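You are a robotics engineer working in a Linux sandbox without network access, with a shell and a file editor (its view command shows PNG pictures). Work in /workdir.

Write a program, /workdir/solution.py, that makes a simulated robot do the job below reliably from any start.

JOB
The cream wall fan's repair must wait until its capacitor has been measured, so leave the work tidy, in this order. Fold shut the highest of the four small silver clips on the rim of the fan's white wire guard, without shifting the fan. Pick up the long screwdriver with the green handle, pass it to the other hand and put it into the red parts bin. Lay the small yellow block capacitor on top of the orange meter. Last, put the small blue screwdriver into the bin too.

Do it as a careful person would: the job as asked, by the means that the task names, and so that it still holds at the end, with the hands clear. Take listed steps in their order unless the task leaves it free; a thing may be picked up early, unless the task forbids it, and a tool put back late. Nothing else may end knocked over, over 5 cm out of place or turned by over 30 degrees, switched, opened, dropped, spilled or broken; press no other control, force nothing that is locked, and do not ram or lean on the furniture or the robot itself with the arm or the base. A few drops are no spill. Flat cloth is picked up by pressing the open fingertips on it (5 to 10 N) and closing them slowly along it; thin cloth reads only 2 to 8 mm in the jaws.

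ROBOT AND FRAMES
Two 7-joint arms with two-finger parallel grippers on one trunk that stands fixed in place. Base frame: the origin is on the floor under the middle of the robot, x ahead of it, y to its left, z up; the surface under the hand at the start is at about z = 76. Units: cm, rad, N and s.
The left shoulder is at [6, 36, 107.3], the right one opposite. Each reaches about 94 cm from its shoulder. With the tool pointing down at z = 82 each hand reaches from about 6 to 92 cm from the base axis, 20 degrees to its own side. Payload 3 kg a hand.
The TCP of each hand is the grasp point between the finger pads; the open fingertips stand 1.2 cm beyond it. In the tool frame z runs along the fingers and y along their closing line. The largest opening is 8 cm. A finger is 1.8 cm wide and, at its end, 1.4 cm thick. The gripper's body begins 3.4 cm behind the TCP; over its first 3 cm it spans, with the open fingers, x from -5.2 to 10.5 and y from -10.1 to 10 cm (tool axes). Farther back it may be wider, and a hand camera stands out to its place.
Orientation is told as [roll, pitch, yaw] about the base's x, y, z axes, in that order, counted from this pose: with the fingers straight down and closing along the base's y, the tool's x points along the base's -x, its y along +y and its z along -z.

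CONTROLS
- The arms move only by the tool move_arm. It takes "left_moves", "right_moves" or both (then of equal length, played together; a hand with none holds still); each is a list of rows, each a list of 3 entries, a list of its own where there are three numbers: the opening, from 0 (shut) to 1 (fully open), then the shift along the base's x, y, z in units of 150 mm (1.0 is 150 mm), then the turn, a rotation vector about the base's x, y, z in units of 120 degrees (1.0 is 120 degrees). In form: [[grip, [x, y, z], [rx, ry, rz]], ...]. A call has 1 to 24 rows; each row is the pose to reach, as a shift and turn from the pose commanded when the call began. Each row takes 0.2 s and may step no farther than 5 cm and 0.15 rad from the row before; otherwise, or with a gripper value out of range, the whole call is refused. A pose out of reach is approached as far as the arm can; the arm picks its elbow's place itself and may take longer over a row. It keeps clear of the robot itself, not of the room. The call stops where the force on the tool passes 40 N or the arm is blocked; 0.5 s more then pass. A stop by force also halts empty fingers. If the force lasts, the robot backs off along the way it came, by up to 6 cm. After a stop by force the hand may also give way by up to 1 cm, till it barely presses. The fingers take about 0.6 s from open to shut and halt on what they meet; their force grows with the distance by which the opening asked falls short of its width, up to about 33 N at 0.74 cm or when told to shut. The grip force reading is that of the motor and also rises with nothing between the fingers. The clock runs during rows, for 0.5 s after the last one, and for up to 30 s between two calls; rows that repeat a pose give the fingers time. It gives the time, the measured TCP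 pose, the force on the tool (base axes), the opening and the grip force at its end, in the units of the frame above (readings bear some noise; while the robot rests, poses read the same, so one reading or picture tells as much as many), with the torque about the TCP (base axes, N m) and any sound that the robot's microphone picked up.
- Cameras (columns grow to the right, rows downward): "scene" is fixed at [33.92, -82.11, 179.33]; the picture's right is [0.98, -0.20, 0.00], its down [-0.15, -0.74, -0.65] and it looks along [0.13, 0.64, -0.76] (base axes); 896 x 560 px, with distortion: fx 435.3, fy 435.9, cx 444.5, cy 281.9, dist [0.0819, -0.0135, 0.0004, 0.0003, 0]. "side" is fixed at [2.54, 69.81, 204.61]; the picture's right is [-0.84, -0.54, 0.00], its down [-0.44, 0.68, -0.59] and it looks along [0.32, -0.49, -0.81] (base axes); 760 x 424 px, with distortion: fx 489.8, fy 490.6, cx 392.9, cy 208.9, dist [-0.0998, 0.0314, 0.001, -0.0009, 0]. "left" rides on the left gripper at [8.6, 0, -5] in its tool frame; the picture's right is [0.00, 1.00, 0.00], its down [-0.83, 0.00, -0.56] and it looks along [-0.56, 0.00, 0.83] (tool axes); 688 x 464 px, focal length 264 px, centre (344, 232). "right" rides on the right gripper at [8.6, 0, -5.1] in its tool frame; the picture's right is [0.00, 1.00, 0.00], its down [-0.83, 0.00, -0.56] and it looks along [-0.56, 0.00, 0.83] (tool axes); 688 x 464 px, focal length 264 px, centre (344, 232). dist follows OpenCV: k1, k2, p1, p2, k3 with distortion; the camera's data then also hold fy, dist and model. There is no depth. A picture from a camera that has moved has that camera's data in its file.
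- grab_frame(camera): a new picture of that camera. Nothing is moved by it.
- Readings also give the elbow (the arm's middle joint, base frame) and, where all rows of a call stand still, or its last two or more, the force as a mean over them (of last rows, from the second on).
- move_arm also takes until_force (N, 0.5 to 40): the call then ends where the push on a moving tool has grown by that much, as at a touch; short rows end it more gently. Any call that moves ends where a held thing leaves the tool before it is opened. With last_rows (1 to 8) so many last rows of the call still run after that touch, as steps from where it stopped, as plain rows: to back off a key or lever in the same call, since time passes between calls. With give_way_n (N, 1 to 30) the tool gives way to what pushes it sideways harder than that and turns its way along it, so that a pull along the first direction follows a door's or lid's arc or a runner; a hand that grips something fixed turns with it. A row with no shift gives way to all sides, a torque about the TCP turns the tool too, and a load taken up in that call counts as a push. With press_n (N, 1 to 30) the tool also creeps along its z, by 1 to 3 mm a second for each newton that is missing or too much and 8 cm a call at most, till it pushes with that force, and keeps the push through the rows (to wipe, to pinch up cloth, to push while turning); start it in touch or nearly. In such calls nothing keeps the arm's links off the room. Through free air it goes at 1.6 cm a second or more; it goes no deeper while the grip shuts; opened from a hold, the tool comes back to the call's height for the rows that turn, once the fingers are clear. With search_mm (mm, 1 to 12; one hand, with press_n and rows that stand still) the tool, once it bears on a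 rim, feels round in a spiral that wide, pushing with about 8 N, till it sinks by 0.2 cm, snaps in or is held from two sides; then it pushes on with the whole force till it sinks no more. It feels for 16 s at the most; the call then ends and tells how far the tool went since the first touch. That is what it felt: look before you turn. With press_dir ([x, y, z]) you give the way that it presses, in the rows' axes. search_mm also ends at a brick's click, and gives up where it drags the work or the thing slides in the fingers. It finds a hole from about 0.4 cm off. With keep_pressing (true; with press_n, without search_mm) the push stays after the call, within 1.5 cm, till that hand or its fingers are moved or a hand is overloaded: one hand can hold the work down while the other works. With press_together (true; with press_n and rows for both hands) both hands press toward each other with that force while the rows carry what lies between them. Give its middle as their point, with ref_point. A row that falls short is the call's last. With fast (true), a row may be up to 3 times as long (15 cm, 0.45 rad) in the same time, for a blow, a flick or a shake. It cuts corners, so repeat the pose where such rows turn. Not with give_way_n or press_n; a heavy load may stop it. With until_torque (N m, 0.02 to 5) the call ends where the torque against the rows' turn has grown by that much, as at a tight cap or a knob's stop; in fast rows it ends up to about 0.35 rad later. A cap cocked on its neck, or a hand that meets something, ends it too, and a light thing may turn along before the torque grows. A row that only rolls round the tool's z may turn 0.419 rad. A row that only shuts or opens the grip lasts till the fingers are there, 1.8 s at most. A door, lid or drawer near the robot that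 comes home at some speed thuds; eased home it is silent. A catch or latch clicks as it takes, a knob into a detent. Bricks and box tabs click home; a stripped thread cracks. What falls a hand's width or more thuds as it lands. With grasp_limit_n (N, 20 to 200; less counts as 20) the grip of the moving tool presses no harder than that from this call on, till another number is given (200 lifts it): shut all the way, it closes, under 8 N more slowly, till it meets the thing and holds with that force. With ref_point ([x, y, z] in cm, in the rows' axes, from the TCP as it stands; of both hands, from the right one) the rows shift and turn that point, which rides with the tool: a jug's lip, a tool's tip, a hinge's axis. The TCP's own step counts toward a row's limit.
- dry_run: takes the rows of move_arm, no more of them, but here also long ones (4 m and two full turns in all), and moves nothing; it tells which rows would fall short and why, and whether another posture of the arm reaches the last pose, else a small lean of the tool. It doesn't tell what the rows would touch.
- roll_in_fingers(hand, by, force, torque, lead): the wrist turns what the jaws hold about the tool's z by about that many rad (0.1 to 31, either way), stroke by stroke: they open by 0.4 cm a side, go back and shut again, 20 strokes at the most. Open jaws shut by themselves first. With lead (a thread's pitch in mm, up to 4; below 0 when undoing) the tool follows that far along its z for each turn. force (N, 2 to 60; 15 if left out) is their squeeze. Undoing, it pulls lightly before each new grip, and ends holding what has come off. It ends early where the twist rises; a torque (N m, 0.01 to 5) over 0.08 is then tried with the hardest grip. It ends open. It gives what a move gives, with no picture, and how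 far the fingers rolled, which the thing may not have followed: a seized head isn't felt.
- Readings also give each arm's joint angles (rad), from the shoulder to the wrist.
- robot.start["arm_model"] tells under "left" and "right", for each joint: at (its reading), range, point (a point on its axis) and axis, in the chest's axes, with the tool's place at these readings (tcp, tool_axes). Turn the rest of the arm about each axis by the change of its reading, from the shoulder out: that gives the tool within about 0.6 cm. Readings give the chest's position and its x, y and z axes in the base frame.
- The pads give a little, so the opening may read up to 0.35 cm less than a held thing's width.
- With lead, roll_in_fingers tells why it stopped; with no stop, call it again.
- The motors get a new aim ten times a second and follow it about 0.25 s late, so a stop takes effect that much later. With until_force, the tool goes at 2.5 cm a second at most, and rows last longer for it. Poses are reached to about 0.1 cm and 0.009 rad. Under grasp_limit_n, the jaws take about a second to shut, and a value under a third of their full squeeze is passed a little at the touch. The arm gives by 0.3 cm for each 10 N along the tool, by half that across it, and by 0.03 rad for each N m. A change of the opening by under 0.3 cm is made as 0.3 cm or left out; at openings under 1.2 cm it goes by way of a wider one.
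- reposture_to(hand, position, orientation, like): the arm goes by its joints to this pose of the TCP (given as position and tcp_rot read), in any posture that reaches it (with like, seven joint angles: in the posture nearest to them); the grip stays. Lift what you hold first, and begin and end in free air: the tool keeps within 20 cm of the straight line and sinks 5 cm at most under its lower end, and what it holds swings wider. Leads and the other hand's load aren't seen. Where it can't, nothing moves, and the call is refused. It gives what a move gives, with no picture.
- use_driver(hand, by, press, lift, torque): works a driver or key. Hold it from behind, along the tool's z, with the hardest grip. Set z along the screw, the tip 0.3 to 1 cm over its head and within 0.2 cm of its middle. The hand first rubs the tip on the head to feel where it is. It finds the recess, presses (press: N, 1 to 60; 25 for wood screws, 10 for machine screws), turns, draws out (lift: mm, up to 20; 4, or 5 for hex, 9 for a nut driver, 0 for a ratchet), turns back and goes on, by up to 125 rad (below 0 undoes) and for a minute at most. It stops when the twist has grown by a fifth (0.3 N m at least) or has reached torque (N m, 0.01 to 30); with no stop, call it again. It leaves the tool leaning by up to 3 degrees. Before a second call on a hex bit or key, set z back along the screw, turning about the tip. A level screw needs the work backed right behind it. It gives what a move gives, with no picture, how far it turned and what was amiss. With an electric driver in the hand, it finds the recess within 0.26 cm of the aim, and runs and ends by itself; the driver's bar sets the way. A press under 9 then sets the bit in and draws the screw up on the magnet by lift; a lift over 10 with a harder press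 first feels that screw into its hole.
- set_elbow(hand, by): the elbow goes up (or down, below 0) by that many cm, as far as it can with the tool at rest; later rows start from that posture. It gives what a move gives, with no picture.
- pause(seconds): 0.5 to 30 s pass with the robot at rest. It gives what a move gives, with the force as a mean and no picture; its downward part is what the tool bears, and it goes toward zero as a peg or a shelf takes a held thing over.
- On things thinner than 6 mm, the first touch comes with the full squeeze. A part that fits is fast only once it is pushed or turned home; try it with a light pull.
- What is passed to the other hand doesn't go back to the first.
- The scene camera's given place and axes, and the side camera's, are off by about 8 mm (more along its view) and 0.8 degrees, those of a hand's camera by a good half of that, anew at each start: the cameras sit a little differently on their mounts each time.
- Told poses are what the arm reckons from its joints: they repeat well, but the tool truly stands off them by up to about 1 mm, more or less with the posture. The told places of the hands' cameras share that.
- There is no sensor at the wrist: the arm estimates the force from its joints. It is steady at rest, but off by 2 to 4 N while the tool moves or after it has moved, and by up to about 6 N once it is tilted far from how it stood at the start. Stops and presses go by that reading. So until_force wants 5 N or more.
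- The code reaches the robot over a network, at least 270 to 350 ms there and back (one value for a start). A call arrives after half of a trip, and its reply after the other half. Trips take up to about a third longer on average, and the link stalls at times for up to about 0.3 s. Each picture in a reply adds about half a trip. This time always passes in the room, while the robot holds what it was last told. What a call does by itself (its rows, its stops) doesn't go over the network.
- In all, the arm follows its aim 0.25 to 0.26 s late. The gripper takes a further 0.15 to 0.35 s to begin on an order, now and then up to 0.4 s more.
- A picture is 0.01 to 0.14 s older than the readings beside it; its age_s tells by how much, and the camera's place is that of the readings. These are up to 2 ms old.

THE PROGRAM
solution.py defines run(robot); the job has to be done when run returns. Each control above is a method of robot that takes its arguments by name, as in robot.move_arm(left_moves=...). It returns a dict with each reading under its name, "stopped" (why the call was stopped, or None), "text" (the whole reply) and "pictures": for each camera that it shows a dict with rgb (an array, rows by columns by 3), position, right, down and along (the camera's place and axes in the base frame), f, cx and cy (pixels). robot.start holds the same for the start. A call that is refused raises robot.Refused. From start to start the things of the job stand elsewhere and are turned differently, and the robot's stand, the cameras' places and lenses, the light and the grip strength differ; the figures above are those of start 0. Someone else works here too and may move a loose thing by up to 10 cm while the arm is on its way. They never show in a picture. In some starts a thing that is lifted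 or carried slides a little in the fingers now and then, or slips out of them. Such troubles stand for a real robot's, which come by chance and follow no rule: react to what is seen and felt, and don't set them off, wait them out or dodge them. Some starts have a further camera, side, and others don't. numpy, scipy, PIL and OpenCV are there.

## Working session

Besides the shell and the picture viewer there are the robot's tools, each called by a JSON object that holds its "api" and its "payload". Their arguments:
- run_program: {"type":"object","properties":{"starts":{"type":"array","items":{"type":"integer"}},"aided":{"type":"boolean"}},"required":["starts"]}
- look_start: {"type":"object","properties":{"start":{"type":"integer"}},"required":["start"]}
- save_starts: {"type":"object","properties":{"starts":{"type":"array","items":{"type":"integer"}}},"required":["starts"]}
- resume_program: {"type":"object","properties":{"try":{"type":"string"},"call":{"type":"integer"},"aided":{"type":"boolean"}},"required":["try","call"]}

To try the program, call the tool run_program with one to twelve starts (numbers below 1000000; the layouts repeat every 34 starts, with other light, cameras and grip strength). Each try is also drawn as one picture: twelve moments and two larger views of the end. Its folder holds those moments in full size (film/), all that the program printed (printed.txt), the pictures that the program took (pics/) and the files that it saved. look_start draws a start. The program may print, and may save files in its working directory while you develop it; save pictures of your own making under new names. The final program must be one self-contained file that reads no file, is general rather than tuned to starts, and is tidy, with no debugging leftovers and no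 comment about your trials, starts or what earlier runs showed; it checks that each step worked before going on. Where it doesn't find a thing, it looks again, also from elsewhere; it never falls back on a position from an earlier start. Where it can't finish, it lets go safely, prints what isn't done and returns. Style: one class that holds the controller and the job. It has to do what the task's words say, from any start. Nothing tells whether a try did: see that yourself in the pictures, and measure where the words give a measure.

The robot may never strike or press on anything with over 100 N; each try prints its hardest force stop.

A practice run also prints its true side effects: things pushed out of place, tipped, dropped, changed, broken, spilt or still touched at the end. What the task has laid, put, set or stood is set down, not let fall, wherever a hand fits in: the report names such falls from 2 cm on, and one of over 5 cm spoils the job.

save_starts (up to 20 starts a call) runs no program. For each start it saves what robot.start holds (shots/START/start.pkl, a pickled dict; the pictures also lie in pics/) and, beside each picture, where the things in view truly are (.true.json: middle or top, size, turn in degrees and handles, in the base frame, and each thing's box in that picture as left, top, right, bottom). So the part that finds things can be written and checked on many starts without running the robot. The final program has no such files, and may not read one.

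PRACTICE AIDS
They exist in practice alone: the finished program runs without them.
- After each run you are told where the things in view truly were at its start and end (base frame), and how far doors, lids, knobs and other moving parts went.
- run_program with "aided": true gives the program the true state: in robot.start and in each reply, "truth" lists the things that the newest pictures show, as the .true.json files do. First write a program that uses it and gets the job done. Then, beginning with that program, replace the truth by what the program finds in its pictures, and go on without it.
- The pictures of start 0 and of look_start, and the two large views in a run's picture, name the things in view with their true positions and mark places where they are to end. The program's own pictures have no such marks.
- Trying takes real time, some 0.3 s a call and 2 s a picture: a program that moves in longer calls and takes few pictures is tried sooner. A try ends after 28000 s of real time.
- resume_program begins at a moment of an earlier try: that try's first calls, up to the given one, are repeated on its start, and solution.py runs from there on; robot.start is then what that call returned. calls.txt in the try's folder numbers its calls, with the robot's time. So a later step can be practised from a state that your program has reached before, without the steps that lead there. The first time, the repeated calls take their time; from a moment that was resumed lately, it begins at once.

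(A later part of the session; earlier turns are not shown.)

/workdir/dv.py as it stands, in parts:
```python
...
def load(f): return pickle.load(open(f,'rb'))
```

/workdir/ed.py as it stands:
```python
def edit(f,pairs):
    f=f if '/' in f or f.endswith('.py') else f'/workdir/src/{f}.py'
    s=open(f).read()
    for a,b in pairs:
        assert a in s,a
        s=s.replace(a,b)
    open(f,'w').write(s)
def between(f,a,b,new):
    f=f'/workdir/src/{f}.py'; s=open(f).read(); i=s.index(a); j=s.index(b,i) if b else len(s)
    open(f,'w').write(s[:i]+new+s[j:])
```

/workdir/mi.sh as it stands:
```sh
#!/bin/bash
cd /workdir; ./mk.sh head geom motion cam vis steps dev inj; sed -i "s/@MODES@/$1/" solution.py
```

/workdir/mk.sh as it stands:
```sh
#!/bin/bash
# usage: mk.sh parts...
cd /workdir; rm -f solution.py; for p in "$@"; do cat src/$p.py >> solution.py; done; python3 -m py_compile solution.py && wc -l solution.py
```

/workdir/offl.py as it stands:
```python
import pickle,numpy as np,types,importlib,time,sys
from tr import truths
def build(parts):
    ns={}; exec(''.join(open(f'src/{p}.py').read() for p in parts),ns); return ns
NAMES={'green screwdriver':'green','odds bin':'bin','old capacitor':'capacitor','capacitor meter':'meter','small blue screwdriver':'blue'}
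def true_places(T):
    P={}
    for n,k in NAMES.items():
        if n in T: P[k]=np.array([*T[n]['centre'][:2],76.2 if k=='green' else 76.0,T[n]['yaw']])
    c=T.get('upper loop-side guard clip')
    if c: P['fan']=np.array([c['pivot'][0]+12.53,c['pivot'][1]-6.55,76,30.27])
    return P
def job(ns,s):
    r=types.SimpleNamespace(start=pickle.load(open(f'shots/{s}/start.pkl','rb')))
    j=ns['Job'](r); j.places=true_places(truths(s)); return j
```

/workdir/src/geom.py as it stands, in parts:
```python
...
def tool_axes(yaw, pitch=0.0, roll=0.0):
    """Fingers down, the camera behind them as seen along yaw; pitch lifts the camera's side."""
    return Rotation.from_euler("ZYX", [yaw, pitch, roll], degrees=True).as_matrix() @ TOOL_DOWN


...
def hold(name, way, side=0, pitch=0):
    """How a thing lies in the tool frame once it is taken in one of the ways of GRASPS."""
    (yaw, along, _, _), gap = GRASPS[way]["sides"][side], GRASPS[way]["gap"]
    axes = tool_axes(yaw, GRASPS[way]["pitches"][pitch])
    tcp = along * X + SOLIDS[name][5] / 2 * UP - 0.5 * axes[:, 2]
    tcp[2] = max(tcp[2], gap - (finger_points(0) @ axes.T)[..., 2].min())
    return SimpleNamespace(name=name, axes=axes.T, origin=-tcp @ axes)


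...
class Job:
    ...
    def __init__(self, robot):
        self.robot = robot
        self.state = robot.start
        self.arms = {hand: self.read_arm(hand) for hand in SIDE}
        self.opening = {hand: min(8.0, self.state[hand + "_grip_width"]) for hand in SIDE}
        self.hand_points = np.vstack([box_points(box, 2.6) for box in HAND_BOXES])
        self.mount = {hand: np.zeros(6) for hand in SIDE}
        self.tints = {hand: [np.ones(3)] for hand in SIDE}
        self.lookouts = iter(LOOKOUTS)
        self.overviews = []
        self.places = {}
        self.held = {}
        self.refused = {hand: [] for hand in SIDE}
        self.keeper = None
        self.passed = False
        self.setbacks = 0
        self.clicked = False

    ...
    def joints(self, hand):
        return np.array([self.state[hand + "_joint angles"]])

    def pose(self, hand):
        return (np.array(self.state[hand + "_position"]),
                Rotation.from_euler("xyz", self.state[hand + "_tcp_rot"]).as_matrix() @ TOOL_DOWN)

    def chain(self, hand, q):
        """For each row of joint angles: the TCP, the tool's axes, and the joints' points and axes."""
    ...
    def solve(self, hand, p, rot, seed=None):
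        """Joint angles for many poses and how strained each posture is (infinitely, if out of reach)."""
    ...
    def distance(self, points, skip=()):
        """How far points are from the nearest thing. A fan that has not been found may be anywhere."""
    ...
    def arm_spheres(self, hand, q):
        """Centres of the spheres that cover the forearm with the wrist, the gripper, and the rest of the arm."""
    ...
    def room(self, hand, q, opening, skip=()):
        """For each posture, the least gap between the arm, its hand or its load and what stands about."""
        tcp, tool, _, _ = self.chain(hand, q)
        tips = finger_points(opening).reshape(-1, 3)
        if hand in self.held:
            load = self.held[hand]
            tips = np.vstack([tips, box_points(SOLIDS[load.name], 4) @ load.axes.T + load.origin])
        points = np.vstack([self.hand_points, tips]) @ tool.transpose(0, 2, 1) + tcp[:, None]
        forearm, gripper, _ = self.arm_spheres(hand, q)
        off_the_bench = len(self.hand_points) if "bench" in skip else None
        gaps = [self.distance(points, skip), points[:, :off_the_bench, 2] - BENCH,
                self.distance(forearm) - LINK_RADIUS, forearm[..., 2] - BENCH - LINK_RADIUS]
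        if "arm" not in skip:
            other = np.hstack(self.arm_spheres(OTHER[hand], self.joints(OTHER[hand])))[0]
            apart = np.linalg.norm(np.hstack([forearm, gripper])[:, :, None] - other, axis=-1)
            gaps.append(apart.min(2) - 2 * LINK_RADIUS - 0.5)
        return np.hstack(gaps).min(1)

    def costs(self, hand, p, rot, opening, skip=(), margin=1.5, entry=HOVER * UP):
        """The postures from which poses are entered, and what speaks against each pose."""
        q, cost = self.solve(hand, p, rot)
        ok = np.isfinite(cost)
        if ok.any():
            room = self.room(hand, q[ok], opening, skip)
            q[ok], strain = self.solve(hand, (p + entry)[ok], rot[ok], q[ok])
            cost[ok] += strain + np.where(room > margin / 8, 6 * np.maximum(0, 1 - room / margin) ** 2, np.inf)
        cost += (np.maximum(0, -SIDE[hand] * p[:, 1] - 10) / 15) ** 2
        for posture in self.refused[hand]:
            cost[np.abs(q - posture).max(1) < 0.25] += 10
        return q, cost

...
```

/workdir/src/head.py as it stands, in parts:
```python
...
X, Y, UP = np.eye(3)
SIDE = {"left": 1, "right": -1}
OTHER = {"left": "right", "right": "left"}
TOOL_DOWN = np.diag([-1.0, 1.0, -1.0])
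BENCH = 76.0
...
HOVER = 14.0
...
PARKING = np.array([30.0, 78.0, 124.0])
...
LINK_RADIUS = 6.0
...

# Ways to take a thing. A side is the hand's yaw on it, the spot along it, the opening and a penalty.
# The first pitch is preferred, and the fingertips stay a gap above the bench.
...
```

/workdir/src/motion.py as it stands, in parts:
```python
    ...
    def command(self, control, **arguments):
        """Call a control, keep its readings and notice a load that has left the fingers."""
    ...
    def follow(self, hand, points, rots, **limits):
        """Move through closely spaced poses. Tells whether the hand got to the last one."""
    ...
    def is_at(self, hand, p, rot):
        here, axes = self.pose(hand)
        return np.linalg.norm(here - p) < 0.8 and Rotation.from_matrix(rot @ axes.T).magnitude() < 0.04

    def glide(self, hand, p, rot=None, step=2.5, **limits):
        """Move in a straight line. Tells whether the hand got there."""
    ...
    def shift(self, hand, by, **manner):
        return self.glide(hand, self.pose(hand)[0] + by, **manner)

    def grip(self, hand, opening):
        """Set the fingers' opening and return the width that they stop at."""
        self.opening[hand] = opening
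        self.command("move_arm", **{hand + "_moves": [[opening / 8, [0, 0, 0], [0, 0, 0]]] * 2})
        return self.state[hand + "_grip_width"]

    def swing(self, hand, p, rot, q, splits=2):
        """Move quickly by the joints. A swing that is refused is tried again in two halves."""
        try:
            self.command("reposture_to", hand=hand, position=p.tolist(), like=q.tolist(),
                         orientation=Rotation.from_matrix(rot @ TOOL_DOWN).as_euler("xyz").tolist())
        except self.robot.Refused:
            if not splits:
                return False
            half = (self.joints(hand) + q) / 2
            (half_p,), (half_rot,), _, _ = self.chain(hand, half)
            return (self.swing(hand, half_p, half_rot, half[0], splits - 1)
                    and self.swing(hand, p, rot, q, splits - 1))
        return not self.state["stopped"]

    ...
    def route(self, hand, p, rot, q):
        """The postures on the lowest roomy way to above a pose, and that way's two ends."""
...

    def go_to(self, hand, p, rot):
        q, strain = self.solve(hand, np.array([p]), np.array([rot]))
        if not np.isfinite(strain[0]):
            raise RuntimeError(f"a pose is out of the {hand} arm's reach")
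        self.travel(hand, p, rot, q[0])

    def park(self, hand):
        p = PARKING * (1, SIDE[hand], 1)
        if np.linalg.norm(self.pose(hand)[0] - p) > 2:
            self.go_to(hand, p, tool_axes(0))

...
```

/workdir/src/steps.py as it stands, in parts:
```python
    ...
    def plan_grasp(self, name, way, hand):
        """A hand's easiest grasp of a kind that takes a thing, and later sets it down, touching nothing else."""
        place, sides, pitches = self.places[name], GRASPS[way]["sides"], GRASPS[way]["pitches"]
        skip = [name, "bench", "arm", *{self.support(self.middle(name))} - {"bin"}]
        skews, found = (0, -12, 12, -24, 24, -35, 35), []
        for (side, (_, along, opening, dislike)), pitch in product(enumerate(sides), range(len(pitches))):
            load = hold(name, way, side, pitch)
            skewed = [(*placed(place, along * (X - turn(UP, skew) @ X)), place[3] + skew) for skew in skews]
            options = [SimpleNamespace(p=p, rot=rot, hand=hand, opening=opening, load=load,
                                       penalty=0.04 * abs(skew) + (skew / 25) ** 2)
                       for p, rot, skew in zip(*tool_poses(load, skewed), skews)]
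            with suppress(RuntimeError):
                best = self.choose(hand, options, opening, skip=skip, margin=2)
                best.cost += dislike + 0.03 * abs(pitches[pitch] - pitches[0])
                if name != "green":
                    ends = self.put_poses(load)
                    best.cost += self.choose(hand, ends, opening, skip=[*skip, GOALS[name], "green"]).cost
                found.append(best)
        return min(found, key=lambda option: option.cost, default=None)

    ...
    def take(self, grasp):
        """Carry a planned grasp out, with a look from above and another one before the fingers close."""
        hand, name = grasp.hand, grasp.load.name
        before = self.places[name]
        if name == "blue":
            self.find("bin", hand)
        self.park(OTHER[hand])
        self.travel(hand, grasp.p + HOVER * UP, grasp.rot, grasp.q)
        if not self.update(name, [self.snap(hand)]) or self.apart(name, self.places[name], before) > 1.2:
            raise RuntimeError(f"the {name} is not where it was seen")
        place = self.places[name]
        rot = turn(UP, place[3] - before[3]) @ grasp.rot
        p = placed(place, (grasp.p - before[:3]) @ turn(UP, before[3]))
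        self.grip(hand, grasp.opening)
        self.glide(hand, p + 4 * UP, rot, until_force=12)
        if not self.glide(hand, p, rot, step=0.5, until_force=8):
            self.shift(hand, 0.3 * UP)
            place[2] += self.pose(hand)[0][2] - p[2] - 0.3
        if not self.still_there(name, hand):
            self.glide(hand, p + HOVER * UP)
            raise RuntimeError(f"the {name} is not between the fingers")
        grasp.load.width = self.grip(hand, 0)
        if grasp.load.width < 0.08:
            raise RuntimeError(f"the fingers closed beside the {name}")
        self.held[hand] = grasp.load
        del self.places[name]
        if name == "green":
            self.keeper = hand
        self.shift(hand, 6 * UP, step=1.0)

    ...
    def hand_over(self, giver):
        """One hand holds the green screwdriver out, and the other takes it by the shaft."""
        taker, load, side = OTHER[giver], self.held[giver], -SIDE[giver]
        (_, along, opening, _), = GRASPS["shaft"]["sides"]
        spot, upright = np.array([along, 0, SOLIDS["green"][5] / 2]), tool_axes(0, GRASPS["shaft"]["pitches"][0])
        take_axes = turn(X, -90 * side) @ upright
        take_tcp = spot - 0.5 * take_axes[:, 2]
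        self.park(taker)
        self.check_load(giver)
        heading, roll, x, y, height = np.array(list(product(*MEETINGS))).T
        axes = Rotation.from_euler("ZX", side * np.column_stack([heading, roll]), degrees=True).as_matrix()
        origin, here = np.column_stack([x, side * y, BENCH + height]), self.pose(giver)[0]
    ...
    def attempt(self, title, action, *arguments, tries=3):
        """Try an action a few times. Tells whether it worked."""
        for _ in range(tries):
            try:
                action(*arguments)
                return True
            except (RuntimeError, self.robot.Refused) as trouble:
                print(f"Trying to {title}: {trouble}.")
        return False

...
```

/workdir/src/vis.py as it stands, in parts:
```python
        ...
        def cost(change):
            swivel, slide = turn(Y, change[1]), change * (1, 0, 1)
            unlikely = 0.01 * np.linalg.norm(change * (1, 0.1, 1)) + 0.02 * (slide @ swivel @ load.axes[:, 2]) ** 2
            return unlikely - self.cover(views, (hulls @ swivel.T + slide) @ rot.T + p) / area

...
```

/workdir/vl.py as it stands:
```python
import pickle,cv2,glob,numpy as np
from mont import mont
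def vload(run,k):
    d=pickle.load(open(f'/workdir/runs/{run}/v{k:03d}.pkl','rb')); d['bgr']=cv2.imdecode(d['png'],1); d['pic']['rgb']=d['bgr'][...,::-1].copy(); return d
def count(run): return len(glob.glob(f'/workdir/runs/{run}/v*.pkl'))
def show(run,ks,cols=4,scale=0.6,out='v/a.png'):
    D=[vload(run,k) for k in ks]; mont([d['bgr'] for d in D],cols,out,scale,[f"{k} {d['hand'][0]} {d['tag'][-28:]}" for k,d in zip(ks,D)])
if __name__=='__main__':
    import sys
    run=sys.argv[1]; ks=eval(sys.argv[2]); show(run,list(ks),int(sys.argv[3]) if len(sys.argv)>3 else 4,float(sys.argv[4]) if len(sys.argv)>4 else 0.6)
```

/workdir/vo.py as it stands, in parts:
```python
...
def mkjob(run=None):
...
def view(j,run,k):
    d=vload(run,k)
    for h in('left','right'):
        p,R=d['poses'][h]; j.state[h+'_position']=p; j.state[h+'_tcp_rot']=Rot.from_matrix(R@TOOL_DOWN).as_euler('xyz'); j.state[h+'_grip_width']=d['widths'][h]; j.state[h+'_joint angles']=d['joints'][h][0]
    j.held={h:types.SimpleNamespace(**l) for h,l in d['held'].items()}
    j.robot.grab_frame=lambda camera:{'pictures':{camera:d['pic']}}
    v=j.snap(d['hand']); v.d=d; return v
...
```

```bash
cd /workdir; grep -n -B12 -A8 "the left arm found no way" runs/027_start31/log.txt | cut -c1-220 | head -50; echo; grep -n -B8 -A3 "the left arm found no way" runs/027_start32/log.txt | cut -c1-220 | head -50
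```

```text
123-PRINT Trying to pass the green screwdriver over and put it in the bin: the green left the left hand.
124-  266 find.look_at.park.go_to.travel.swing l [30.0, 78.0, 124.1] F[3, 0, -1] w0.0 q[-1.1, -0.2, 0.0, 1.9, 0.0, 1.5, -1.0] 
125-  270 find.look_at.travel.swing r [51.8, -14.4, 104.4] F[2, 0, -1] w3.96 q[0.3, 0.1, 0.1, 2.0, 0.1, 1.4, 0.4] 
126-  272 find.look_at.grip r [51.8, -14.5, 104.4] F[2, 0, 0] w7.96 q[0.3, 0.1, 0.1, 2.0, 0.1, 1.4, 0.4] 
127-  [pic 30 right find.look_at]
128-LOC green [60.3, -8.1, 76.0, 7.4] err [0.28, -0.26, -0.2, -0.6] [(1.06, 60, -8, 7), (1.06, 60, -8, 367), (0.8, 51, -9, 188)]
129-  276 find.look_at.travel.swing r [62.4, -8.6, 104.3] F[0, -2, 1] w7.96 q[0.4, 0.5, 0.0, 1.4, 0.1, 1.6, 0.4] 
130-  [pic 31 right find.look_at]
131-LOC green [60.2, -8.0, 76.0, 7.6] err [0.23, -0.19, -0.2, -0.39] [(1.06, 60, -8, 8), (0.81, 50, -9, 188)]
132-PLAN green shaft left 3.6
133-  282 pick.take.park.go_to.travel.swing r [30.1, -78.0, 124.0] F[1, 0, 0] w7.96 q[-1.1, -0.2, 0.0, 1.9, -0.0, 1.5, -1.1] 
134-  285 pick.take.travel.swing l [68.4, 32.5, 105.7] F[1, -1, -4] w1.0 q[-0.0, 0.6, -0.1, 1.2, 0.5, 1.9, 0.1] stopped (left hand): the force on the tool passed its limit at 40 N (t
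135:PRINT Trying to pass the green screwdriver over and put it in the bin: the left arm found no way.
136-  286 find.look_at.park.go_to.travel.glide l [68.4, 32.6, 108.0] F[2, -3, -3] w0.0 q[-0.1, 0.6, -0.1, 1.1, 0.5, 1.9, 0.1] 
137-  290 find.look_at.park.go_to.travel.swing l [30.1, 78.0, 123.9] F[3, -1, 0] w0.0 q[-1.1, -0.2, 0.0, 1.9, 0.0, 1.5, -1.1] 
138-  295 find.look_at.travel.swing r [62.4, -8.7, 104.3] F[0, -1, 0] w7.96 q[0.4, 0.5, 0.0, 1.4, 0.1, 1.5, 0.4] 
139-  [pic 32 right find.look_at]
140-LOC green [60.2, -8.0, 76.0, 7.6] err [0.22, -0.16, -0.2, -0.4] [(1.04, 60, -8, 8), (0.8, 50, -9, 188)]
141-PLAN green shaft left 13.6
142-  299 pick.take.park.go_to.travel.swing r [30.0, -78.1, 124.1] F[2, 0, 0] w7.96 q[-1.0, -0.2, -0.0, 1.9, 0.0, 1.5, -1.0] 
143-  305 pick.take.travel.swing l [67.5, -6.8, 105.0] F[2, -2, -3] w0.0 q[0.4, 1.0, 0.1, 0.7, 0.5, 1.7, 1.2] 

250-  [pic 50 right find.look_at]
251-LOC blue [28.5, -39.9, 76.0, 91.9] err [0.08, -0.1, 0.0, 0.95] [(0.88, 28, -40, 92), (0.87, 28, -40, 454), (0.74, 29, -44, 270)]
252-PLAN blue blue left 5.8
253-PLAN blue blue right None
254-  521 pick.take.find.look_at.park.go_to.travel.swing r [30.0, -78.0, 124.0] F[1, 1, 0] w7.96 q[-1.1, -0.2, 0.0, 1.9, 0.0, 1.5, -1.0] 
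255-  526 pick.take.find.look_at.travel.swing l [24.2, -11.5, 114.3] F[-1, 0, 0] w7.99 q[1.3, -0.3, -0.1, 2.3, -0.1, 0.8, -2.9] 
256-  [pic 51 left pick.take.find.look_at]
257-LOC bin [29.9, -17.9, 76.0, 433.5] err [-0.06, -0.07, 0.0, 0.47] [(0.91, 30, -18, 433), (0.87, 28, -17, 614), (0.52, 27, -13, 524)]
258:PRINT Trying to put the blue screwdriver in the bin: the left arm found no way.
259-  532 find.look_at.park.go_to.travel.swing l [30.0, 78.0, 124.0] F[0, -1, 0] w7.99 q[-1.0, -0.2, -0.0, 1.9, -0.0, 1.5, -1.0] 
260-  536 find.look_at.travel.swing r [34.9, -41.6, 104.3] F[0, 1, 1] w7.96 q[-0.2, -0.5, -0.0, 2.6, -0.1, 1.4, -0.1] 
261-  [pic 52 right find.look_at]
262-LOC blue [28.3, -39.9, 76.0, 94.4] err [-0.08, -0.11, 0.0, 3.41] [(0.87, 28, -40, 94), (0.71, 29, -44, 275)]
263-PLAN blue blue left 5.8
264-PLAN blue blue right None
265-  541 pick.take.find.look_at.park.go_to.travel.swing r [30.0, -78.0, 124.0] F[-1, 1, 0] w7.96 q[-1.1, -0.2, -0.0, 1.9, 0.0, 1.5, -1.1] 
266-  546 pick.take.find.look_at.travel.swing l [24.1, -11.6, 114.3] F[0, 0, 1] w7.99 q[1.3, -0.3, -0.0, 2.3, -0.1, 0.8, -2.9] 
267-  [pic 53 left pick.take.find.look_at]
268-LOC bin [29.9, -17.8, 76.0, 433.5] err [-0.05, -0.05, 0.0, 0.53] [(0.9, 30, -18, 434), (0.87, 28, -17, 614), (0.52, 27, -13, 524)]
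269:PRINT Trying to put the blue screwdriver in the bin: the left arm found no way.
270-  553 find.look_at.park.go_to.travel.swing l [30.0, 78.0, 124.0] F[-1, -1, 0] w7.99 q[-1.0, -0.2, -0.0, 1.9, -0.0, 1.5, -1.0] 
271-  556 find.look_at.travel.swing r [34.8, -41.6, 104.3] F[1, 2, 1] w7.96 q[-0.2, -0.5, -0.0, 2.6, -0.1, 1.4, -0.1] 
272-  [pic 54 right find.look_at]
273-LOC blue [28.4, -40.0, 76.0, 91.9] err [0.0, -0.18, 0.0, 0.91] [(0.86, 28, -40, 92), (0.72, 29, -44, 272)]
274-PLAN blue blue left 7.2
275-PLAN blue blue right None
276-  562 pick.take.find.look_at.park.go_to.travel.swing r [30.0, -78.0, 124.0] F[0, 1, 1] w7.96 q[-1.1, -0.2, 0.0, 1.9, 0.0, 1.5, -1.1] 
277-  568 pick.take.find.look_at.travel.swing l [24.1, -11.6, 114.3] F[0, 1, 0] w7.99 q[1.3, -0.3, -0.1, 2.3, -0.1, 0.8, -2.9] 
278-  [pic 55 left pick.take.find.look_at]
279-LOC bin [30.0, -17.9, 76.0, 433.5] err [-0.04, -0.07, 0.0, 0.54] [(0.9, 30, -18, 434), (0.87, 28, -17, 614), (0.52, 27, -13, 524)]
280:PRINT Trying to put the blue screwdriver in the bin: the left arm found no way.
281-  574 find.look_at.park.go_to.travel.swing l [30.0, 77.9, 124.0] F[0, -1, 0] w7.99 q[-1.1, -0.2, 0.0, 1.9, 0.0, 1.5, -1.1] 
282-  577 find.look_at.travel.swing r [34.9, -41.6, 104.3] F[0, 2, 1] w7.96 q[-0.2, -0.5, -0.0, 2.6, -0.1, 1.4, -0.1] 
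283-  [pic 56 right find.look_at]
284-LOC blue [28.4, -39.9, 76.0, 93.3] err [-0.01, -0.08, 0.0, 2.3] [(0.87, 28, -40, 93), (0.72, 29, -44, 273)]
285-PLAN blue blue left 8.3
286-PLAN blue blue right None
287-  582 pick.take.find.look_at.park.go_to.travel.swing r [30.0, -78.0, 124.0] F[1, 3, 2] w7.96 q[-1.1, -0.2, 0.0, 1.9, 0.0, 1.5, -1.1] 
288-  588 pick.take.find.look_at.travel.swing l [24.1, -11.6, 114.3] F[0, 1, -1] w7.99 q[1.3, -0.3, -0.1, 2.3, -0.1, 0.8, -2.9] 
289-  [pic 57 left pick.take.find.look_at]
290-LOC bin [30.0, -17.8, 76.0, 433.6] err [-0.03, -0.03, 0.0, 0.56] [(0.91, 30, -18, 434), (0.87, 28, -17, 614), (0.52, 27, -13, 524)]
291:PRINT Trying to put the blue screwdriver in the bin: the left arm found no way.
292-  595 find.look_at.park.go_to.travel.swing l [30.0, 78.0, 124.0] F[-1, -1, 0] w7.99 q[-1.0, -0.2, -0.0, 1.9, -0.0, 1.5, -1.0] 
293-  599 find.look_at.travel.swing r [34.8, -41.6, 104.3] F[0, 2, 0] w7.96 q[-0.2, -0.6, -0.0, 2.6, -0.1, 1.4, -0.1] 
294-  [pic 58 right find.look_at]
295-LOC blue [28.5, -39.9, 76.0, 91.3] err [0.05, -0.08, 0.0, 0.32] [(0.87, 28, -40, 91), (0.71, 29, -44, 273)]
296-PLAN blue blue left 8.4
297-PLAN blue blue right None
298-  604 pick.take.find.look_at.park.go_to.travel.swing r [30.0, -78.1, 124.0] F[-1, 1, 0] w7.96 q[-1.1, -0.2, 0.0, 1.9, 0.0, 1.5, -1.1] 
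299-  610 pick.take.find.look_at.travel.swing l [24.1, -11.6, 114.3] F[0, 0, 0] w7.99 q[1.3, -0.3, -0.1, 2.3, -0.1, 0.8, -2.9] 
```

```bash
cd /workdir; cat > t30.py <<'E'
from vo import *
run='027_start31'
j=mkjob(run); v=view(j,run,31); d=v.d; j.places=dict(d['places']); j.opening={'left':0,'right':8}
j.places['green']=np.array([60.2,-8,76,7.6]); j.passed=True
print({k:p.round(1) for k,p in j.places.items()})
j.state['right_joint angles']=[-1.1,-0.2,0,1.9,0,1.5,-1.1]
g=j.plan_grasp('green','shaft','left'); print(g.p,g.q,g.cost)
way,ends=j.route('left',g.p+HOVER*UP,g.rot,g.q)
tcp,_,_,_=j.chain('left',way)
print(ends)
for q,t,r in zip(way,tcp,j.room('left',way,0)): print(q.round(2),t.round(1),r.round(1))
E
python3 t30.py; grep -n "reposture" runs/027_start31/calls.txt | sed -n 28,40p | cut -c1-400
```

```text
{'fan': array([86.6, 30.9, 76. , 30.9]), 'bin': array([ 32.5, -13.5,  76. ,   2.9]), 'capacitor': array([42.4, 19.8, 76. , 56.1]), 'blue': array([ 43.3, -38. ,  76. ,  56.9]), 'spare': array([45.1,  9.7, 76. , 90.4]), 'green': array([60.2, -8. , 76. ,  7.6])}
[67.43808394 -6.87665309 77.69657981] [0.46887735 0.98591102 0.01240696 0.96400172 0.53240692 1.43213923
 1.08023687] 3.6061946303683263
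[[ 29.98        78.02       124.02      ]
 [ 67.43808394  -6.87665309 105.        ]]
[-1.05 -0.24 -0.    1.9  -0.    1.48 -1.05] [ 30.  78. 124.] 44.0
[-0.95 -0.16 -0.    1.82  0.04  1.5  -0.9 ] [ 36.   76.8 123.8] 44.0
[-0.85 -0.08  0.    1.74  0.07  1.51 -0.75] [ 42.   74.8 123.4] 44.0
[-0.75  0.    0.    1.66  0.11  1.52 -0.6 ] [ 47.9  72.  122.8] 39.2
[-0.65  0.08  0.    1.58  0.14  1.54 -0.44] [ 53.5  68.3 122.1] 33.8
[-0.55  0.16  0.    1.5   0.18  1.55 -0.29] [ 58.8  63.9 121.2] 28.6
[-0.45  0.24  0.    1.42  0.21  1.57 -0.14] [ 63.5  58.6 120.1] 23.6
[-0.35  0.32  0.    1.34  0.25  1.58  0.01] [ 67.5  52.7 118.9] 18.0
[-0.25  0.4   0.    1.26  0.28  1.6   0.16] [ 70.9  46.1 117.5] 12.3
[-0.15  0.48  0.    1.18  0.32  1.61  0.31] [ 73.3  39.  116. ] 7.3
[-0.05  0.56  0.    1.1   0.36  1.63  0.46] [ 74.9  31.5 114.4] 3.6
[0.06 0.64 0.   1.02 0.39 1.64 0.61] [ 75.5  23.8 112.7] 2.4
[0.16 0.72 0.   0.94 0.43 1.66 0.77] [ 75.   15.9 110.9] 3.3
[0.26 0.8  0.01 0.86 0.46 1.67 0.92] [ 73.5   8.1 109. ] 6.4
[0.36 0.88 0.01 0.78 0.5  1.68 1.07] [ 71.    0.4 107. ] 12.0
[0.46 0.95 0.01 0.7  0.53 1.7  1.22] [ 67.4  -6.9 105. ] 16.1
82:82 229.1 s reposture_to
92:92 251.0 s reposture_to
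97:97 265.6 s reposture_to
98:98 269.7 s reposture_to
101:101 276.4 s reposture_to
103:103 281.5 s reposture_to
104:104 284.9 s reposture_to
106:106 289.8 s reposture_to
107:107 294.7 s reposture_to
109:109 299.3 s reposture_to
110:110 304.6 s reposture_to
130:130 354.6 s reposture_to
133:133 362.1 s reposture_to
```

```bash
cd /workdir; for r in runs/01[0-9]_start* runs/02[0-6]_start*; do [ -f $r/log.txt ] && echo "$(basename $r) $(grep -B1 -E '(pick|take).shift.glide' $r/log.txt | grep -E '(pick|take).grip' | grep -oE ' w[0-9.]+' | tr -d '\n') | $(grep -E 'hand_over.grip' $r/log.txt | grep -oE ' w0[0-9.]+' | tr -d '\n')"; done | awk 'NF>2' | column -c 200
```

```text
bash: column: command not found
```

```bash
cd /workdir; for r in runs/01[0-9]_start* runs/02[0-6]_start*; do [ -f $r/log.txt ] && echo "$(basename $r) $(grep -B1 -E '(pick|take).shift.glide' $r/log.txt | grep -E '(pick|take).grip' | grep -oE ' w[0-9.]+' | tr -d '\n') | $(grep -E 'hand_over.grip' $r/log.txt | grep -oE ' w0[0-9.]+' | tr -d '\n')"; done | awk 'NF>2' | paste - - 
```

```text
011_start0  w2.34 w1.91 w1.56 w1.52 w1.52 w1.52 |  w0.47	011_start2  w2.34 w1.94 w1.51 w1.51 w1.51 w1.51 |  w0.43
012_start15  w2.35 w1.92 w1.55 |  w0.44	012_start19  w2.35 w4.58 w1.54 |  w0.46
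012_start2  w2.34 w2.34 w1.91 w1.55 |  w0.43	012_start3  w2.35 w4.51 w1.54 |  w0.45
012_start4  w2.35 w1.94 w0.2 |  w0.46	013_start1  w2.35 w1.92 w1.53 |  w0.44
013_start12  w2.36 w4.57 w1.53 |  w0.45	013_start14  w2.36 w1.92 w1.56 |  w0.44
013_start16  w2.36 w1.94 w1.56 |  w0.46	013_start18  w2.35 w1.93 |  w0.45
013_start29  w2.37 w1.94 w1.55 |  w0.45	013_start30  w2.37 w4.42 w0.2 |  w0.45
013_start5  w2.35 w1.93 w1.53 |  w0.44	023_start18  w2.35 w1.93 w0.17 |  w0.45
023_start22  w2.34 w4.42 w0.19 |  w0.44	023_start33  w2.35 w1.93 w4.42 w1.54 |  w0.45
023_start6  w2.35 w4.42 w1.56 |  w0.46	023_start7  w2.38 w1.95 w1.56 |  w0.47
023_start8  w2.37 w4.4 w1.54 |  w0.45	025_start10  w2.36 w1.94 w1.56 |  w0.46
025_start11  w2.35 w1.92 w1.53 |  w0.44	025_start13  w2.34 w4.41 w1.53 |  w0.45
025_start17  w2.35 w1.94 w1.54 |  w0.44	025_start20  w2.35 w1.92 w1.53 |  w0.45
025_start21  w2.35 w1.94 w1.54 |  w0.46	025_start23  w2.37 w4.41 w1.53 |  w0.45
025_start9  w2.36 w1.93 w1.94 w1.54 |  w0.45	026_start24  w2.35 w0.46 w1.92 w1.54 w1.54 |  w0.46
026_start25  w2.34 w4.44 w1.54 w0.21 |  w0.45	026_start26  w2.34 w4.43 w1.55 w1.58 |  w0.43
026_start27  w2.37 w0.44 w1.92 w1.53 |  w0.44	026_start28  w2.35 |  w0.45
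```

```bash
cd /workdir; cp -r src src_v3; cat > e30.py <<'E'
from ed import *
between('head','# Ways to take a thing.','GOALS = ','''# Ways to take a thing. A side is the hand's yaw on it, the spot along it, its width there, the opening and a
# penalty. The first pitch is preferred, and the fingertips stay a gap above the bench.
GRASPS = {
    "green": dict(sides=[(180, -5.5, 2.37, 5.5, 0), (180, -6.5, 2.37, 5.5, 0.4), (180, -7.5, 2.37, 5.5, 0.8)],
                  pitches=(30, 20, 40, 10), gap=0.5),
    "shaft": dict(sides=[(0, 7.1, 0.46, 4, 0)], pitches=(33, 42), gap=0.2),
    "makeshift": dict(sides=[(0, -6, 2.37, 5.5, 0), (180, -6, 2.37, 5.5, 0), (0, -2.4, 2.1, 5, 0.5),
                             (180, -2.4, 2.1, 5, 0.5), (0, 2.5, 0.46, 4, 1)],
                      pitches=(20, 0, 40, 50, -15), gap=0.5),
    "capacitor": dict(sides=[(0, 0, 1.94, 4.5, 0), (180, 0, 1.94, 4.5, 0), (90, 0, 4.6, 6.5, 1.5),
                             (270, 0, 4.6, 6.5, 1.5)],
                      pitches=(0, 15, 30, 45, -15, -30), gap=0.55),
    "blue": dict(sides=[(0, -3.1, 1.57, 4.6, 0), (180, 3.0, 0.21, 3.6, 1.2)], pitches=(15, 5, 25, -8, -20), gap=0.2)}

''')
edit('geom',[('''    (yaw, along, _, _), gap = GRASPS[way]["sides"][side], GRASPS[way]["gap"]''','''    (yaw, along, width, _, _), gap = GRASPS[way]["sides"][side], GRASPS[way]["gap"]'''),
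('''    return SimpleNamespace(name=name, axes=axes.T, origin=-tcp @ axes)''','''    return SimpleNamespace(name=name, axes=axes.T, origin=-tcp @ axes, width=width)'''),
('''        self.opening = {hand: min''','''        self.parked = {hand: self.solve(hand, PARKING * [(1, side, 1)], TOOL_DOWN[None])[0]
                       for hand, side in SIDE.items()}
        self.opening = {hand: min'''),
('''        """For each posture, the least gap between the arm, its hand or its load and what stands about."""
''','''        """For each posture, the least gap between the arm, its hand or its load and what stands about.

        What is skipped are things, the bench as far as the fingers go, or the other arm, taken as parked.
        """
'''),
('''        gaps = [self.distance(points, skip), points[:, :off_the_bench, 2] - BENCH,
                self.distance(forearm) - LINK_RADIUS, forearm[..., 2] - BENCH - LINK_RADIUS]
        if "arm" not in skip:
            other = np.hstack(self.arm_spheres(OTHER[hand], self.joints(OTHER[hand])))[0]
            apart = np.linalg.norm(np.hstack([forearm, gripper])[:, :, None] - other, axis=-1)
            gaps.append(apart.min(2) - 2 * LINK_RADIUS - 0.5)
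        return np.hstack(gaps).min(1)
''','''        other = OTHER[hand]
        spheres = np.hstack(self.arm_spheres(other, self.parked[other] if "arm" in skip else self.joints(other)))[0]
        apart = np.linalg.norm(np.hstack([forearm, gripper])[:, :, None] - spheres, axis=-1).min(2)
        return np.hstack([self.distance(points, skip), points[:, :off_the_bench, 2] - BENCH,
                          self.distance(forearm) - LINK_RADIUS, forearm[..., 2] - BENCH - LINK_RADIUS,
                          apart - 2 * LINK_RADIUS - 0.5]).min(1)
'''),
('''            cost[np.abs(q - posture).max(1) < 0.25] += 10
''','''            cost[np.abs(q - posture).max(1) < 0.3] += 10
''')])
between('motion','    def swing(','    def go_to(','''    def swing(self, hand, way):
        """Move quickly by the joints along some postures: in halves, where one swing would stray or is refused."""
        tcp, tool, _, _ = self.chain(hand, way)
        arc = self.chain(hand, np.linspace(way[0], way[-1], len(way)))[0]
        bulge = np.linalg.norm(arc - np.linspace(tcp[0], tcp[-1], len(way)), axis=1).max()
        if bulge < 18 and np.linalg.norm(arc - tcp, axis=1).max() < 2:
            with suppress(self.robot.Refused):
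                self.command("reposture_to", hand=hand, position=tcp[-1].tolist(), like=way[-1].tolist(),
                             orientation=Rotation.from_matrix(tool[-1] @ TOOL_DOWN).as_euler("xyz").tolist())
                return not self.state["stopped"]
        half = len(way) // 2
        return half > 1 and self.swing(hand, way[:half + 1]) and self.swing(hand, way[half:])

    def carry(self, hand, way):
        """Move slowly along the poses that some postures give, and see to it that the arm ends in the last one."""
        tcp, tool, _, _ = self.chain(hand, way)
        turns = Rotation.from_matrix(tool[1:] @ tool[:-1].transpose(0, 2, 1)).magnitude()
        rows = np.append(0, np.cumsum(np.hypot(np.linalg.norm(np.diff(tcp, axis=0), axis=1) / 2.5, turns / 0.1) + 0.01))
        ticks = np.linspace(0, rows[-1], 2 + int(rows[-1]))[1:]
        points, rots, _, _ = self.chain(hand, np.column_stack([np.interp(ticks, rows, angles) for angles in way.T]))
        if self.follow(hand, points, rots) and np.abs(self.joints(hand) - way[-1]).max() < 0.6:
            return True
        return self.swing(hand, np.linspace(self.joints(hand)[0], way[-1], len(way)))

    def ways(self, hand, p, rot, q):
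        """Ways to above a pose, as postures, from low to high: arcs of the joints, and straight lines."""
        here, axes = self.pose(hand)
        for level in BENCH + np.arange(8 if hand in self.held else 14, 60, 3):
            ends = np.maximum([here, p], (-np.inf, -np.inf, level))
            angles, strain = self.solve(hand, ends, np.array([axes, rot]), np.vstack([self.joints(hand), q]))
            if np.isfinite(strain).all():
                arc = np.linspace(*angles, 17)
                line, strain = self.solve(hand, np.linspace(*ends, 17), self.chain(hand, arc)[1], arc)
                if np.isfinite(strain).all() and np.abs(np.diff(line, axis=0)).max() < 0.5:
                    yield from (line, arc) if hand in self.held else (arc, line)
                else:
                    yield arc

    def route(self, hand, p, rot, q):
        """The first way with ample room, or else the roomiest one that touches nothing."""
        least, best = min(0.0, self.room(hand, self.joints(hand), self.opening[hand])[0] - 0.3), None
        for way in self.ways(hand, p, rot, q):
            room = self.room(hand, way[1:-1], self.opening[hand]).min()
            if room > (3 if hand in self.held else 4):
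                return way
            if room > least:
                least, best = room + 0.5, way
        return best

    def travel(self, hand, p, rot, q):
        """Go to a pose, over what stands about. A load is carried slowly and no higher than need be."""
        way = self.route(hand, p, rot, q)
        if way is not None:
            rise = self.chain(hand, way[:1])[0][0, 2] - self.pose(hand)[0][2]
            if rise > 1:
                self.shift(hand, rise * UP)
            if (self.carry if hand in self.held else self.swing)(hand, way):
                if np.linalg.norm(self.pose(hand)[0] - p) > 0.3:
                    self.glide(hand, p, rot)
        if not self.is_at(hand, p, rot):
            self.refused[hand].append(q)
            raise RuntimeError(f"the {hand} arm found no way")

''')
edit('motion',[('''        if np.linalg.norm(self.pose(hand)[0] - p) > 2:
            self.go_to(hand, p, tool_axes(0))''','''        if np.linalg.norm(self.pose(hand)[0] - p) > 2:
            self.travel(hand, p, TOOL_DOWN, self.parked[hand][0])''')])
edit('steps',[('(side, (_, along, opening, dislike)), pitch','(side, (_, along, _, opening, dislike)), pitch'),
('''        grasp.load.width = self.grip(hand, 0)
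        if grasp.load.width < 0.08:
''','''        for _ in range(2):
            if self.grip(hand, 0) < grasp.load.width + 0.07:
                break
            self.grip(hand, grasp.opening)  # Cloth or the like came in with it, so take it higher up.
            self.shift(hand, 0.25 * UP)
        grasp.load.width = self.grip(hand, 0)
        if grasp.load.width < 0.08:
'''),
('(_, along, opening, _), = GRASPS["shaft"]["sides"]','(_, along, _, opening, _), = GRASPS["shaft"]["sides"]'),
('''        """Try an action a few times. Tells whether it worked."""
        for _ in range(tries):
''','''        """Try an action a few times, but not on and on against the same trouble. Tells whether it worked."""
        troubles = []
        while len(troubles) < tries and troubles[-5:] != 5 * troubles[-1:] or not troubles:
''')])
E
cat ed.py
```

```text
def edit(f,pairs):
    f=f if '/' in f or f.endswith('.py') else f'/workdir/src/{f}.py'
    s=open(f).read()
    for a,b in pairs:
        assert a in s,a
        s=s.replace(a,b)
    open(f,'w').write(s)
def between(f,a,b,new):
    f=f'/workdir/src/{f}.py'; s=open(f).read(); i=s.index(a); j=s.index(b,i) if b else len(s)
    open(f,'w').write(s[:i]+new+s[j:])
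```

```bash
cd /workdir; python3 - <<'E'
s=open('e30.py').read()
i=s.index("edit('steps',")
s=s[:i]+'''edit('steps',[('(side, (_, along, opening, dislike)), pitch','(side, (_, along, _, opening, dislike)), pitch'),
("""        grasp.load.width = self.grip(hand, 0)
""","""        grasp.load.width = self.close_on(grasp)
"""),
("""    def nudge(""",\'\'\'    def close_on(self, grasp, retries=2):
        """Shut the fingers and return their width. Where cloth or the like comes in too, take hold higher up."""
        width = self.grip(grasp.hand, 0)
        if width < grasp.load.width + 0.07 or not retries:
            return width
        self.grip(grasp.hand, grasp.opening)
        self.shift(grasp.hand, 0.25 * UP)
        return self.close_on(grasp, retries - 1)

    def nudge(\'\'\'),
('(_, along, opening, _), = GRASPS["shaft"]["sides"]','(_, along, _, opening, _), = GRASPS["shaft"]["sides"]'),
(\'\'\'        """Try an action a few times. Tells whether it worked."""
\'\'\',\'\'\'        """Try an action a few times, but not on and on against the same trouble. Tells whether it worked."""
        troubles = []
\'\'\'),
(\'\'\'{trouble}.")
\'\'\',\'\'\'{trouble}.")
                troubles.append(str(trouble))
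                if troubles.count(troubles[-1]) > 4:
                    break
\'\'\')])
'''
s=s.replace('if rise > 1:','if rise > 0.5:')
open('e30.py','w').write(s)
E
python3 e30.py && sed -i 's/^way,ends=/way=/; s/^print(ends)//' t30.py && python3 t30.py && grep -n "go_to" src/*.py
```

```text
{'fan': array([86.6, 30.9, 76. , 30.9]), 'bin': array([ 32.5, -13.5,  76. ,   2.9]), 'capacitor': array([42.4, 19.8, 76. , 56.1]), 'blue': array([ 43.3, -38. ,  76. ,  56.9]), 'spare': array([45.1,  9.7, 76. , 90.4]), 'green': array([60.2, -8. , 76. ,  7.6])}
[67.43808394 -6.87665309 77.69657981] [0.46887735 0.98591102 0.01240696 0.96400172 0.53240692 1.43213923
 1.08023687] 3.6061946303683263
[-1.05 -0.24 -0.    1.9  -0.    1.48 -1.05] [ 30.  78. 124.] 44.0
[-0.96 -0.33 -0.    2.04  0.03  1.45 -0.92] [ 32.3  72.7 122. ] 44.0
[-0.86 -0.41 -0.    2.16  0.07  1.42 -0.79] [ 34.7  67.4 120. ] 42.7
[-0.74 -0.46 -0.    2.25  0.1   1.39 -0.64] [ 37.   62.1 118. ] 39.5
[-0.62 -0.49 -0.    2.33  0.14  1.36 -0.48] [ 39.3  56.8 115.9] 34.9
[-0.49 -0.5  -0.    2.39  0.18  1.32 -0.33] [ 41.7  51.5 113.9] 30.4
[-0.35 -0.47 -0.    2.42  0.22  1.27 -0.17] [ 44.   46.2 111.9] 26.4
[-0.22 -0.42 -0.    2.43  0.26  1.21 -0.02] [ 46.4  40.9 109.9] 22.7
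[-0.1  -0.34 -0.    2.41  0.31  1.15  0.11] [ 48.7  35.6 107.9] 18.8
[ 0.02 -0.23 -0.    2.36  0.36  1.1   0.23] [ 51.1  30.3 105.8] 15.6
[ 0.12 -0.11 -0.    2.29  0.41  1.07  0.34] [ 53.4  25.  103.8] 13.5
[0.2  0.03 0.   2.18 0.45 1.05 0.44] [ 55.7  19.7 101.8] 12.1
[0.27 0.18 0.01 2.04 0.49 1.07 0.55] [58.1 14.3 99.8] 11.4
[0.33 0.34 0.01 1.87 0.51 1.1  0.66] [60.4  9.  97.8] 10.2
[0.38 0.51 0.02 1.66 0.53 1.16 0.78] [62.8  3.7 95.7] 10.7
[0.43 0.71 0.02 1.39 0.53 1.26 0.91] [65.1 -1.6 93.7] 8.9
[0.47 0.99 0.01 0.96 0.53 1.43 1.08] [67.4 -6.9 91.7] 8.5
src/motion.py:116:    def go_to(self, hand, p, rot):
src/steps.py:108:        self.go_to(hand, tips_at(-1.9, 9), rot)
```

```bash
cd /workdir; python3 - <<'E'
from ed import *
edit('motion',[('return half > 1 and self.swing(hand, way[:half + 1])','return len(way) > 2 and self.swing(hand, way[:half + 1])')])
E
cat > sm.sh <<'E'
#!/bin/bash
# summary of dev logs of one run number
for r in runs/$1_start*; do echo "== $(basename $r) $(grep -m1 '^LOC fan' $r/log.txt | sed 's/.*err//; s/BIG//' | cut -c1-30) $(grep '^RIM' $r/log.txt | sed 's/.*clarity//' | tr '\n' ' ') sweeps:$(grep -c 'shut_clip.glide' $r/log.txt)"
grep -E "^(PRINT T|PRINT N|REFUSED)|BIG|^LOC.*None|blocked|passes|40 N|thud|close_on.shift" $r/log.txt | grep -v "^LOC fan" | cut -c1-${2:-130} | uniq | head -${3:-14}; done
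E
./mi.sh ABDF; awk 'length>120{print FILENAME": "FNR}' src/{head,geom,motion,cam,vis,steps}.py
```

```text
1263 solution.py
```

{"api": "run_program", "payload": {"starts": [28,31,32], "aided": true}}

```text
start 28: the program ran to its end; ended at 576 s after 218 calls; force stops 0; side effects: none; picture: runs/028_start28/film.png
truly, at the start (base frame, cm): upper loop-side guard clip middle [88.3, 42.6, 106.0], turned to 80.0 degrees (shut 0.0, open 80.0); green screwdriver middle [93.2, -10.3, 77.4], turned 11.0 degrees; odds bin middle [50.2, -8.5, 82.2], turned 166.0 degrees; old capacitor middle [53.1, 11.6, 76.9], turned -70.0 degrees; capacitor meter middle [51.0, 43.5, 78.3], turned -120.0 degrees; small blue screwdriver middle [39.7, -33.7, 76.8], turned 70.0 degrees
truly, at the end (base frame, cm): green screwdriver middle [50.4, -7.7, 77.6], turned -108.0 degrees; odds bin middle [50.2, -8.5, 82.2], turned 166.0 degrees; old capacitor middle [51.4, 43.3, 80.5], turned -121.0 degrees; capacitor meter middle [51.0, 43.5, 78.3], turned -120.0 degrees; small blue screwdriver middle [48.9, -6.2, 78.3], turned -24.0 degrees
truly, parts that move: upper loop-side guard clip turns from 0 (shut) to 80 (open) degrees: 80 at the start, 0.1 to 80 on the way, 0.1 at the end; meter test key slides from 0 (shut) to 2 (open) mm: -0 at the start, -0 to -0 on the way, -0 at the end; fan head turns from 0 (shut) to 35 (open) degrees: 0.1 at the start, 0.1 to 0.1 on the way, 0.1 at the end; fan rotor turns from 0 (shut) to 360 (open) degrees: -0 at the start, -0 to -0 on the way, -0 at the end; fan tilt joint turns from 0 (shut) to 25 (open) degrees: -0 at the start, -0 to -0 on the way, -0 at the end; upper neck-side guard clip turns from 0 (shut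) to 80 (open) degrees: 80 at the start, 80 to 80 on the way, 80 at the end; fan speed knob turns from 0 (shut) to 135 (open) degrees: 0 at the start, 0 to 0 on the way, 0 at the end; meter needle turns from 0 (shut) to 90 (open) degrees: 0 at the start, 0 to 0 on the way, 0 at the end
inject B
Trying to pass the green screwdriver over and put it in the bin: the green left the right hand.
inject A
Trying to pass the green screwdriver over and put it in the bin: the green left the left hand.
inject D
Trying to lay the capacitor on the meter: the capacitor left the left hand.
Trying to lay the capacitor on the meter: the capacitor is not between the fingers.
inject F
Trying to put the blue screwdriver in the bin: the blue left the right hand.
All done.

start 31: the program ran to its end; ended at 528 s after 202 calls; force stops 0; side effects: green screwdriver was dropped, not set down; green screwdriver was let fall 13 cm into its place; picture: runs/028_start31/film.png
truly, at the start (base frame, cm): upper loop-side guard clip middle [73.3, 37.6, 106.0], turned to 80.0 degrees (shut 0.0, open 80.0); green screwdriver middle [78.2, -15.3, 77.4], turned 11.0 degrees; odds bin middle [32.4, -13.5, 82.2], turned 3.0 degrees; old capacitor middle [42.0, 19.6, 76.9], turned -125.0 degrees; capacitor meter middle [27.8, 42.9, 78.3], turned 177.0 degrees; small blue screwdriver middle [43.4, -37.9, 76.8], turned 56.0 degrees; meter test key middle [28.1, 50.1, 79.8], slid to -0.0 (shut 0.0, open 0.2)
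truly, at the end (base frame, cm): green screwdriver middle [32.4, -10.7, 77.6], turned 57.0 degrees; odds bin middle [32.4, -13.5, 82.2], turned 3.0 degrees; old capacitor middle [26.9, 42.5, 80.5], turned 180.0 degrees; capacitor meter middle [27.8, 42.9, 78.3], turned 178.0 degrees; small blue screwdriver middle [28.2, -16.1, 79.9], turned -55.0 degrees
truly, parts that move: upper loop-side guard clip turns from 0 (shut) to 80 (open) degrees: 80 at the start, 0.1 to 80 on the way, 0.1 at the end; meter test key slides from 0 (shut) to 2 (open) mm: -0 at the start, -0 to -0 on the way, -0 at the end; fan head turns from 0 (shut) to 35 (open) degrees: 0.1 at the start, 0.1 to 0.1 on the way, 0.1 at the end; pliers handle turns from 0 (shut) to 32 (open) degrees: 0.2 at the start, 0.2 to 0.4 on the way, 0.4 at the end; meter needle turns from 0 (shut) to 90 (open) degrees: 0 at the start, 0 to 0 on the way, -0 at the end; fan rotor turns from 0 (shut) to 360 (open) degrees: -0 at the start, -0 to -0 on the way, -0 at the end; fan tilt joint turns from 0 (shut) to 25 (open) degrees: -0 at the start, -0 to -0 on the way, 0 at the end; upper neck-side guard clip turns from 0 (shut) to 80 (open) degrees: 80 at the start, 80 to 80 on the way, 80 at the end
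inject B
Trying to pass the green screwdriver over and put it in the bin: the green left the right hand.
inject A
Trying to pass the green screwdriver over and put it in the bin: the green left the left hand.
inject D
Trying to lay the capacitor on the meter: the capacitor left the left hand.
inject F
Trying to put the blue screwdriver in the bin: the blue left the right hand.
All done.

start 32: the program ran to its end; ended at 627 s after 248 calls; force stops 0; side effects: odds bin was pushed out of place; picture: runs/028_start32/film.png
truly, at the start (base frame, cm): upper loop-side guard clip middle [73.3, 27.7, 106.0], turned to 80.0 degrees (shut 0.0, open 80.0); green screwdriver middle [78.2, -25.2, 77.4], turned 11.0 degrees; odds bin middle [30.0, -17.8, 82.2], turned 73.0 degrees; old capacitor middle [35.0, -0.6, 76.9], turned 89.0 degrees; capacitor meter middle [39.9, 39.3, 78.3], turned 102.0 degrees; small blue screwdriver middle [31.6, -39.1, 76.8], turned 134.0 degrees
truly, at the end (base frame, cm): green screwdriver middle [52.0, 15.2, 77.2], turned -90.0 degrees; odds bin middle [23.2, -22.9, 82.2], turned 44.0 degrees; old capacitor middle [35.0, -0.6, 76.9], turned 89.0 degrees; capacitor meter middle [39.9, 39.3, 78.3], turned 102.0 degrees; small blue screwdriver middle [31.6, -39.1, 76.8], turned 134.0 degrees
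truly, parts that move: upper loop-side guard clip turns from 0 (shut) to 80 (open) degrees: 80 at the start, 0.1 to 80 on the way, 0.1 at the end; fan head turns from 0 (shut) to 35 (open) degrees: 0.1 at the start, 0.1 to 0.1 on the way, 0.1 at the end; fan rotor turns from 0 (shut) to 360 (open) degrees: -0 at the start, -0.1 to -0 on the way, -0.1 at the end; fan tilt joint turns from 0 (shut) to 25 (open) degrees: -0 at the start, -0 to -0 on the way, -0 at the end; pliers handle turns from 0 (shut) to 32 (open) degrees: 0.2 at the start, 0.2 to 0.4 on the way, 0.4 at the end; meter test key slides from 0 (shut) to 2 (open) mm: -0 at the start, -0 to -0 on the way, -0 at the end; meter needle turns from 0 (shut) to 90 (open) degrees: 0 at the start, 0 to 0 on the way, 0 at the end; upper neck-side guard clip turns from 0 (shut) to 80 (open) degrees: 80 at the start, 80 to 80 on the way, 80 at the end
inject B
Trying to pass the green screwdriver over and put it in the bin: the green left the right hand.
inject A
Trying to pass the green screwdriver over and put it in the bin: the green left the left hand.
Trying to pass the green screwdriver over and put it in the bin: the green had to be moved into the open first.
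Trying to pass the green screwdriver over and put it in the bin: the left arm found no way.
Trying to pass the green screwdriver over and put it in the bin: the left arm found no way.
Trying to pass the green screwdriver over and put it in the bin: the left arm found no way.
Trying to pass the green screwdriver over and put it in the bin: the left arm found no way.
Trying to pass the green screwdriver over and put it in the bin: the green is not between the fingers.
Trying to pass the green screwdriver over and put it in the bin: the left arm found no way.
Not done: pass the green screwdriver over and put it in the bin; lay the capacitor on the meter; put the blue screwdriver in the bin.
```

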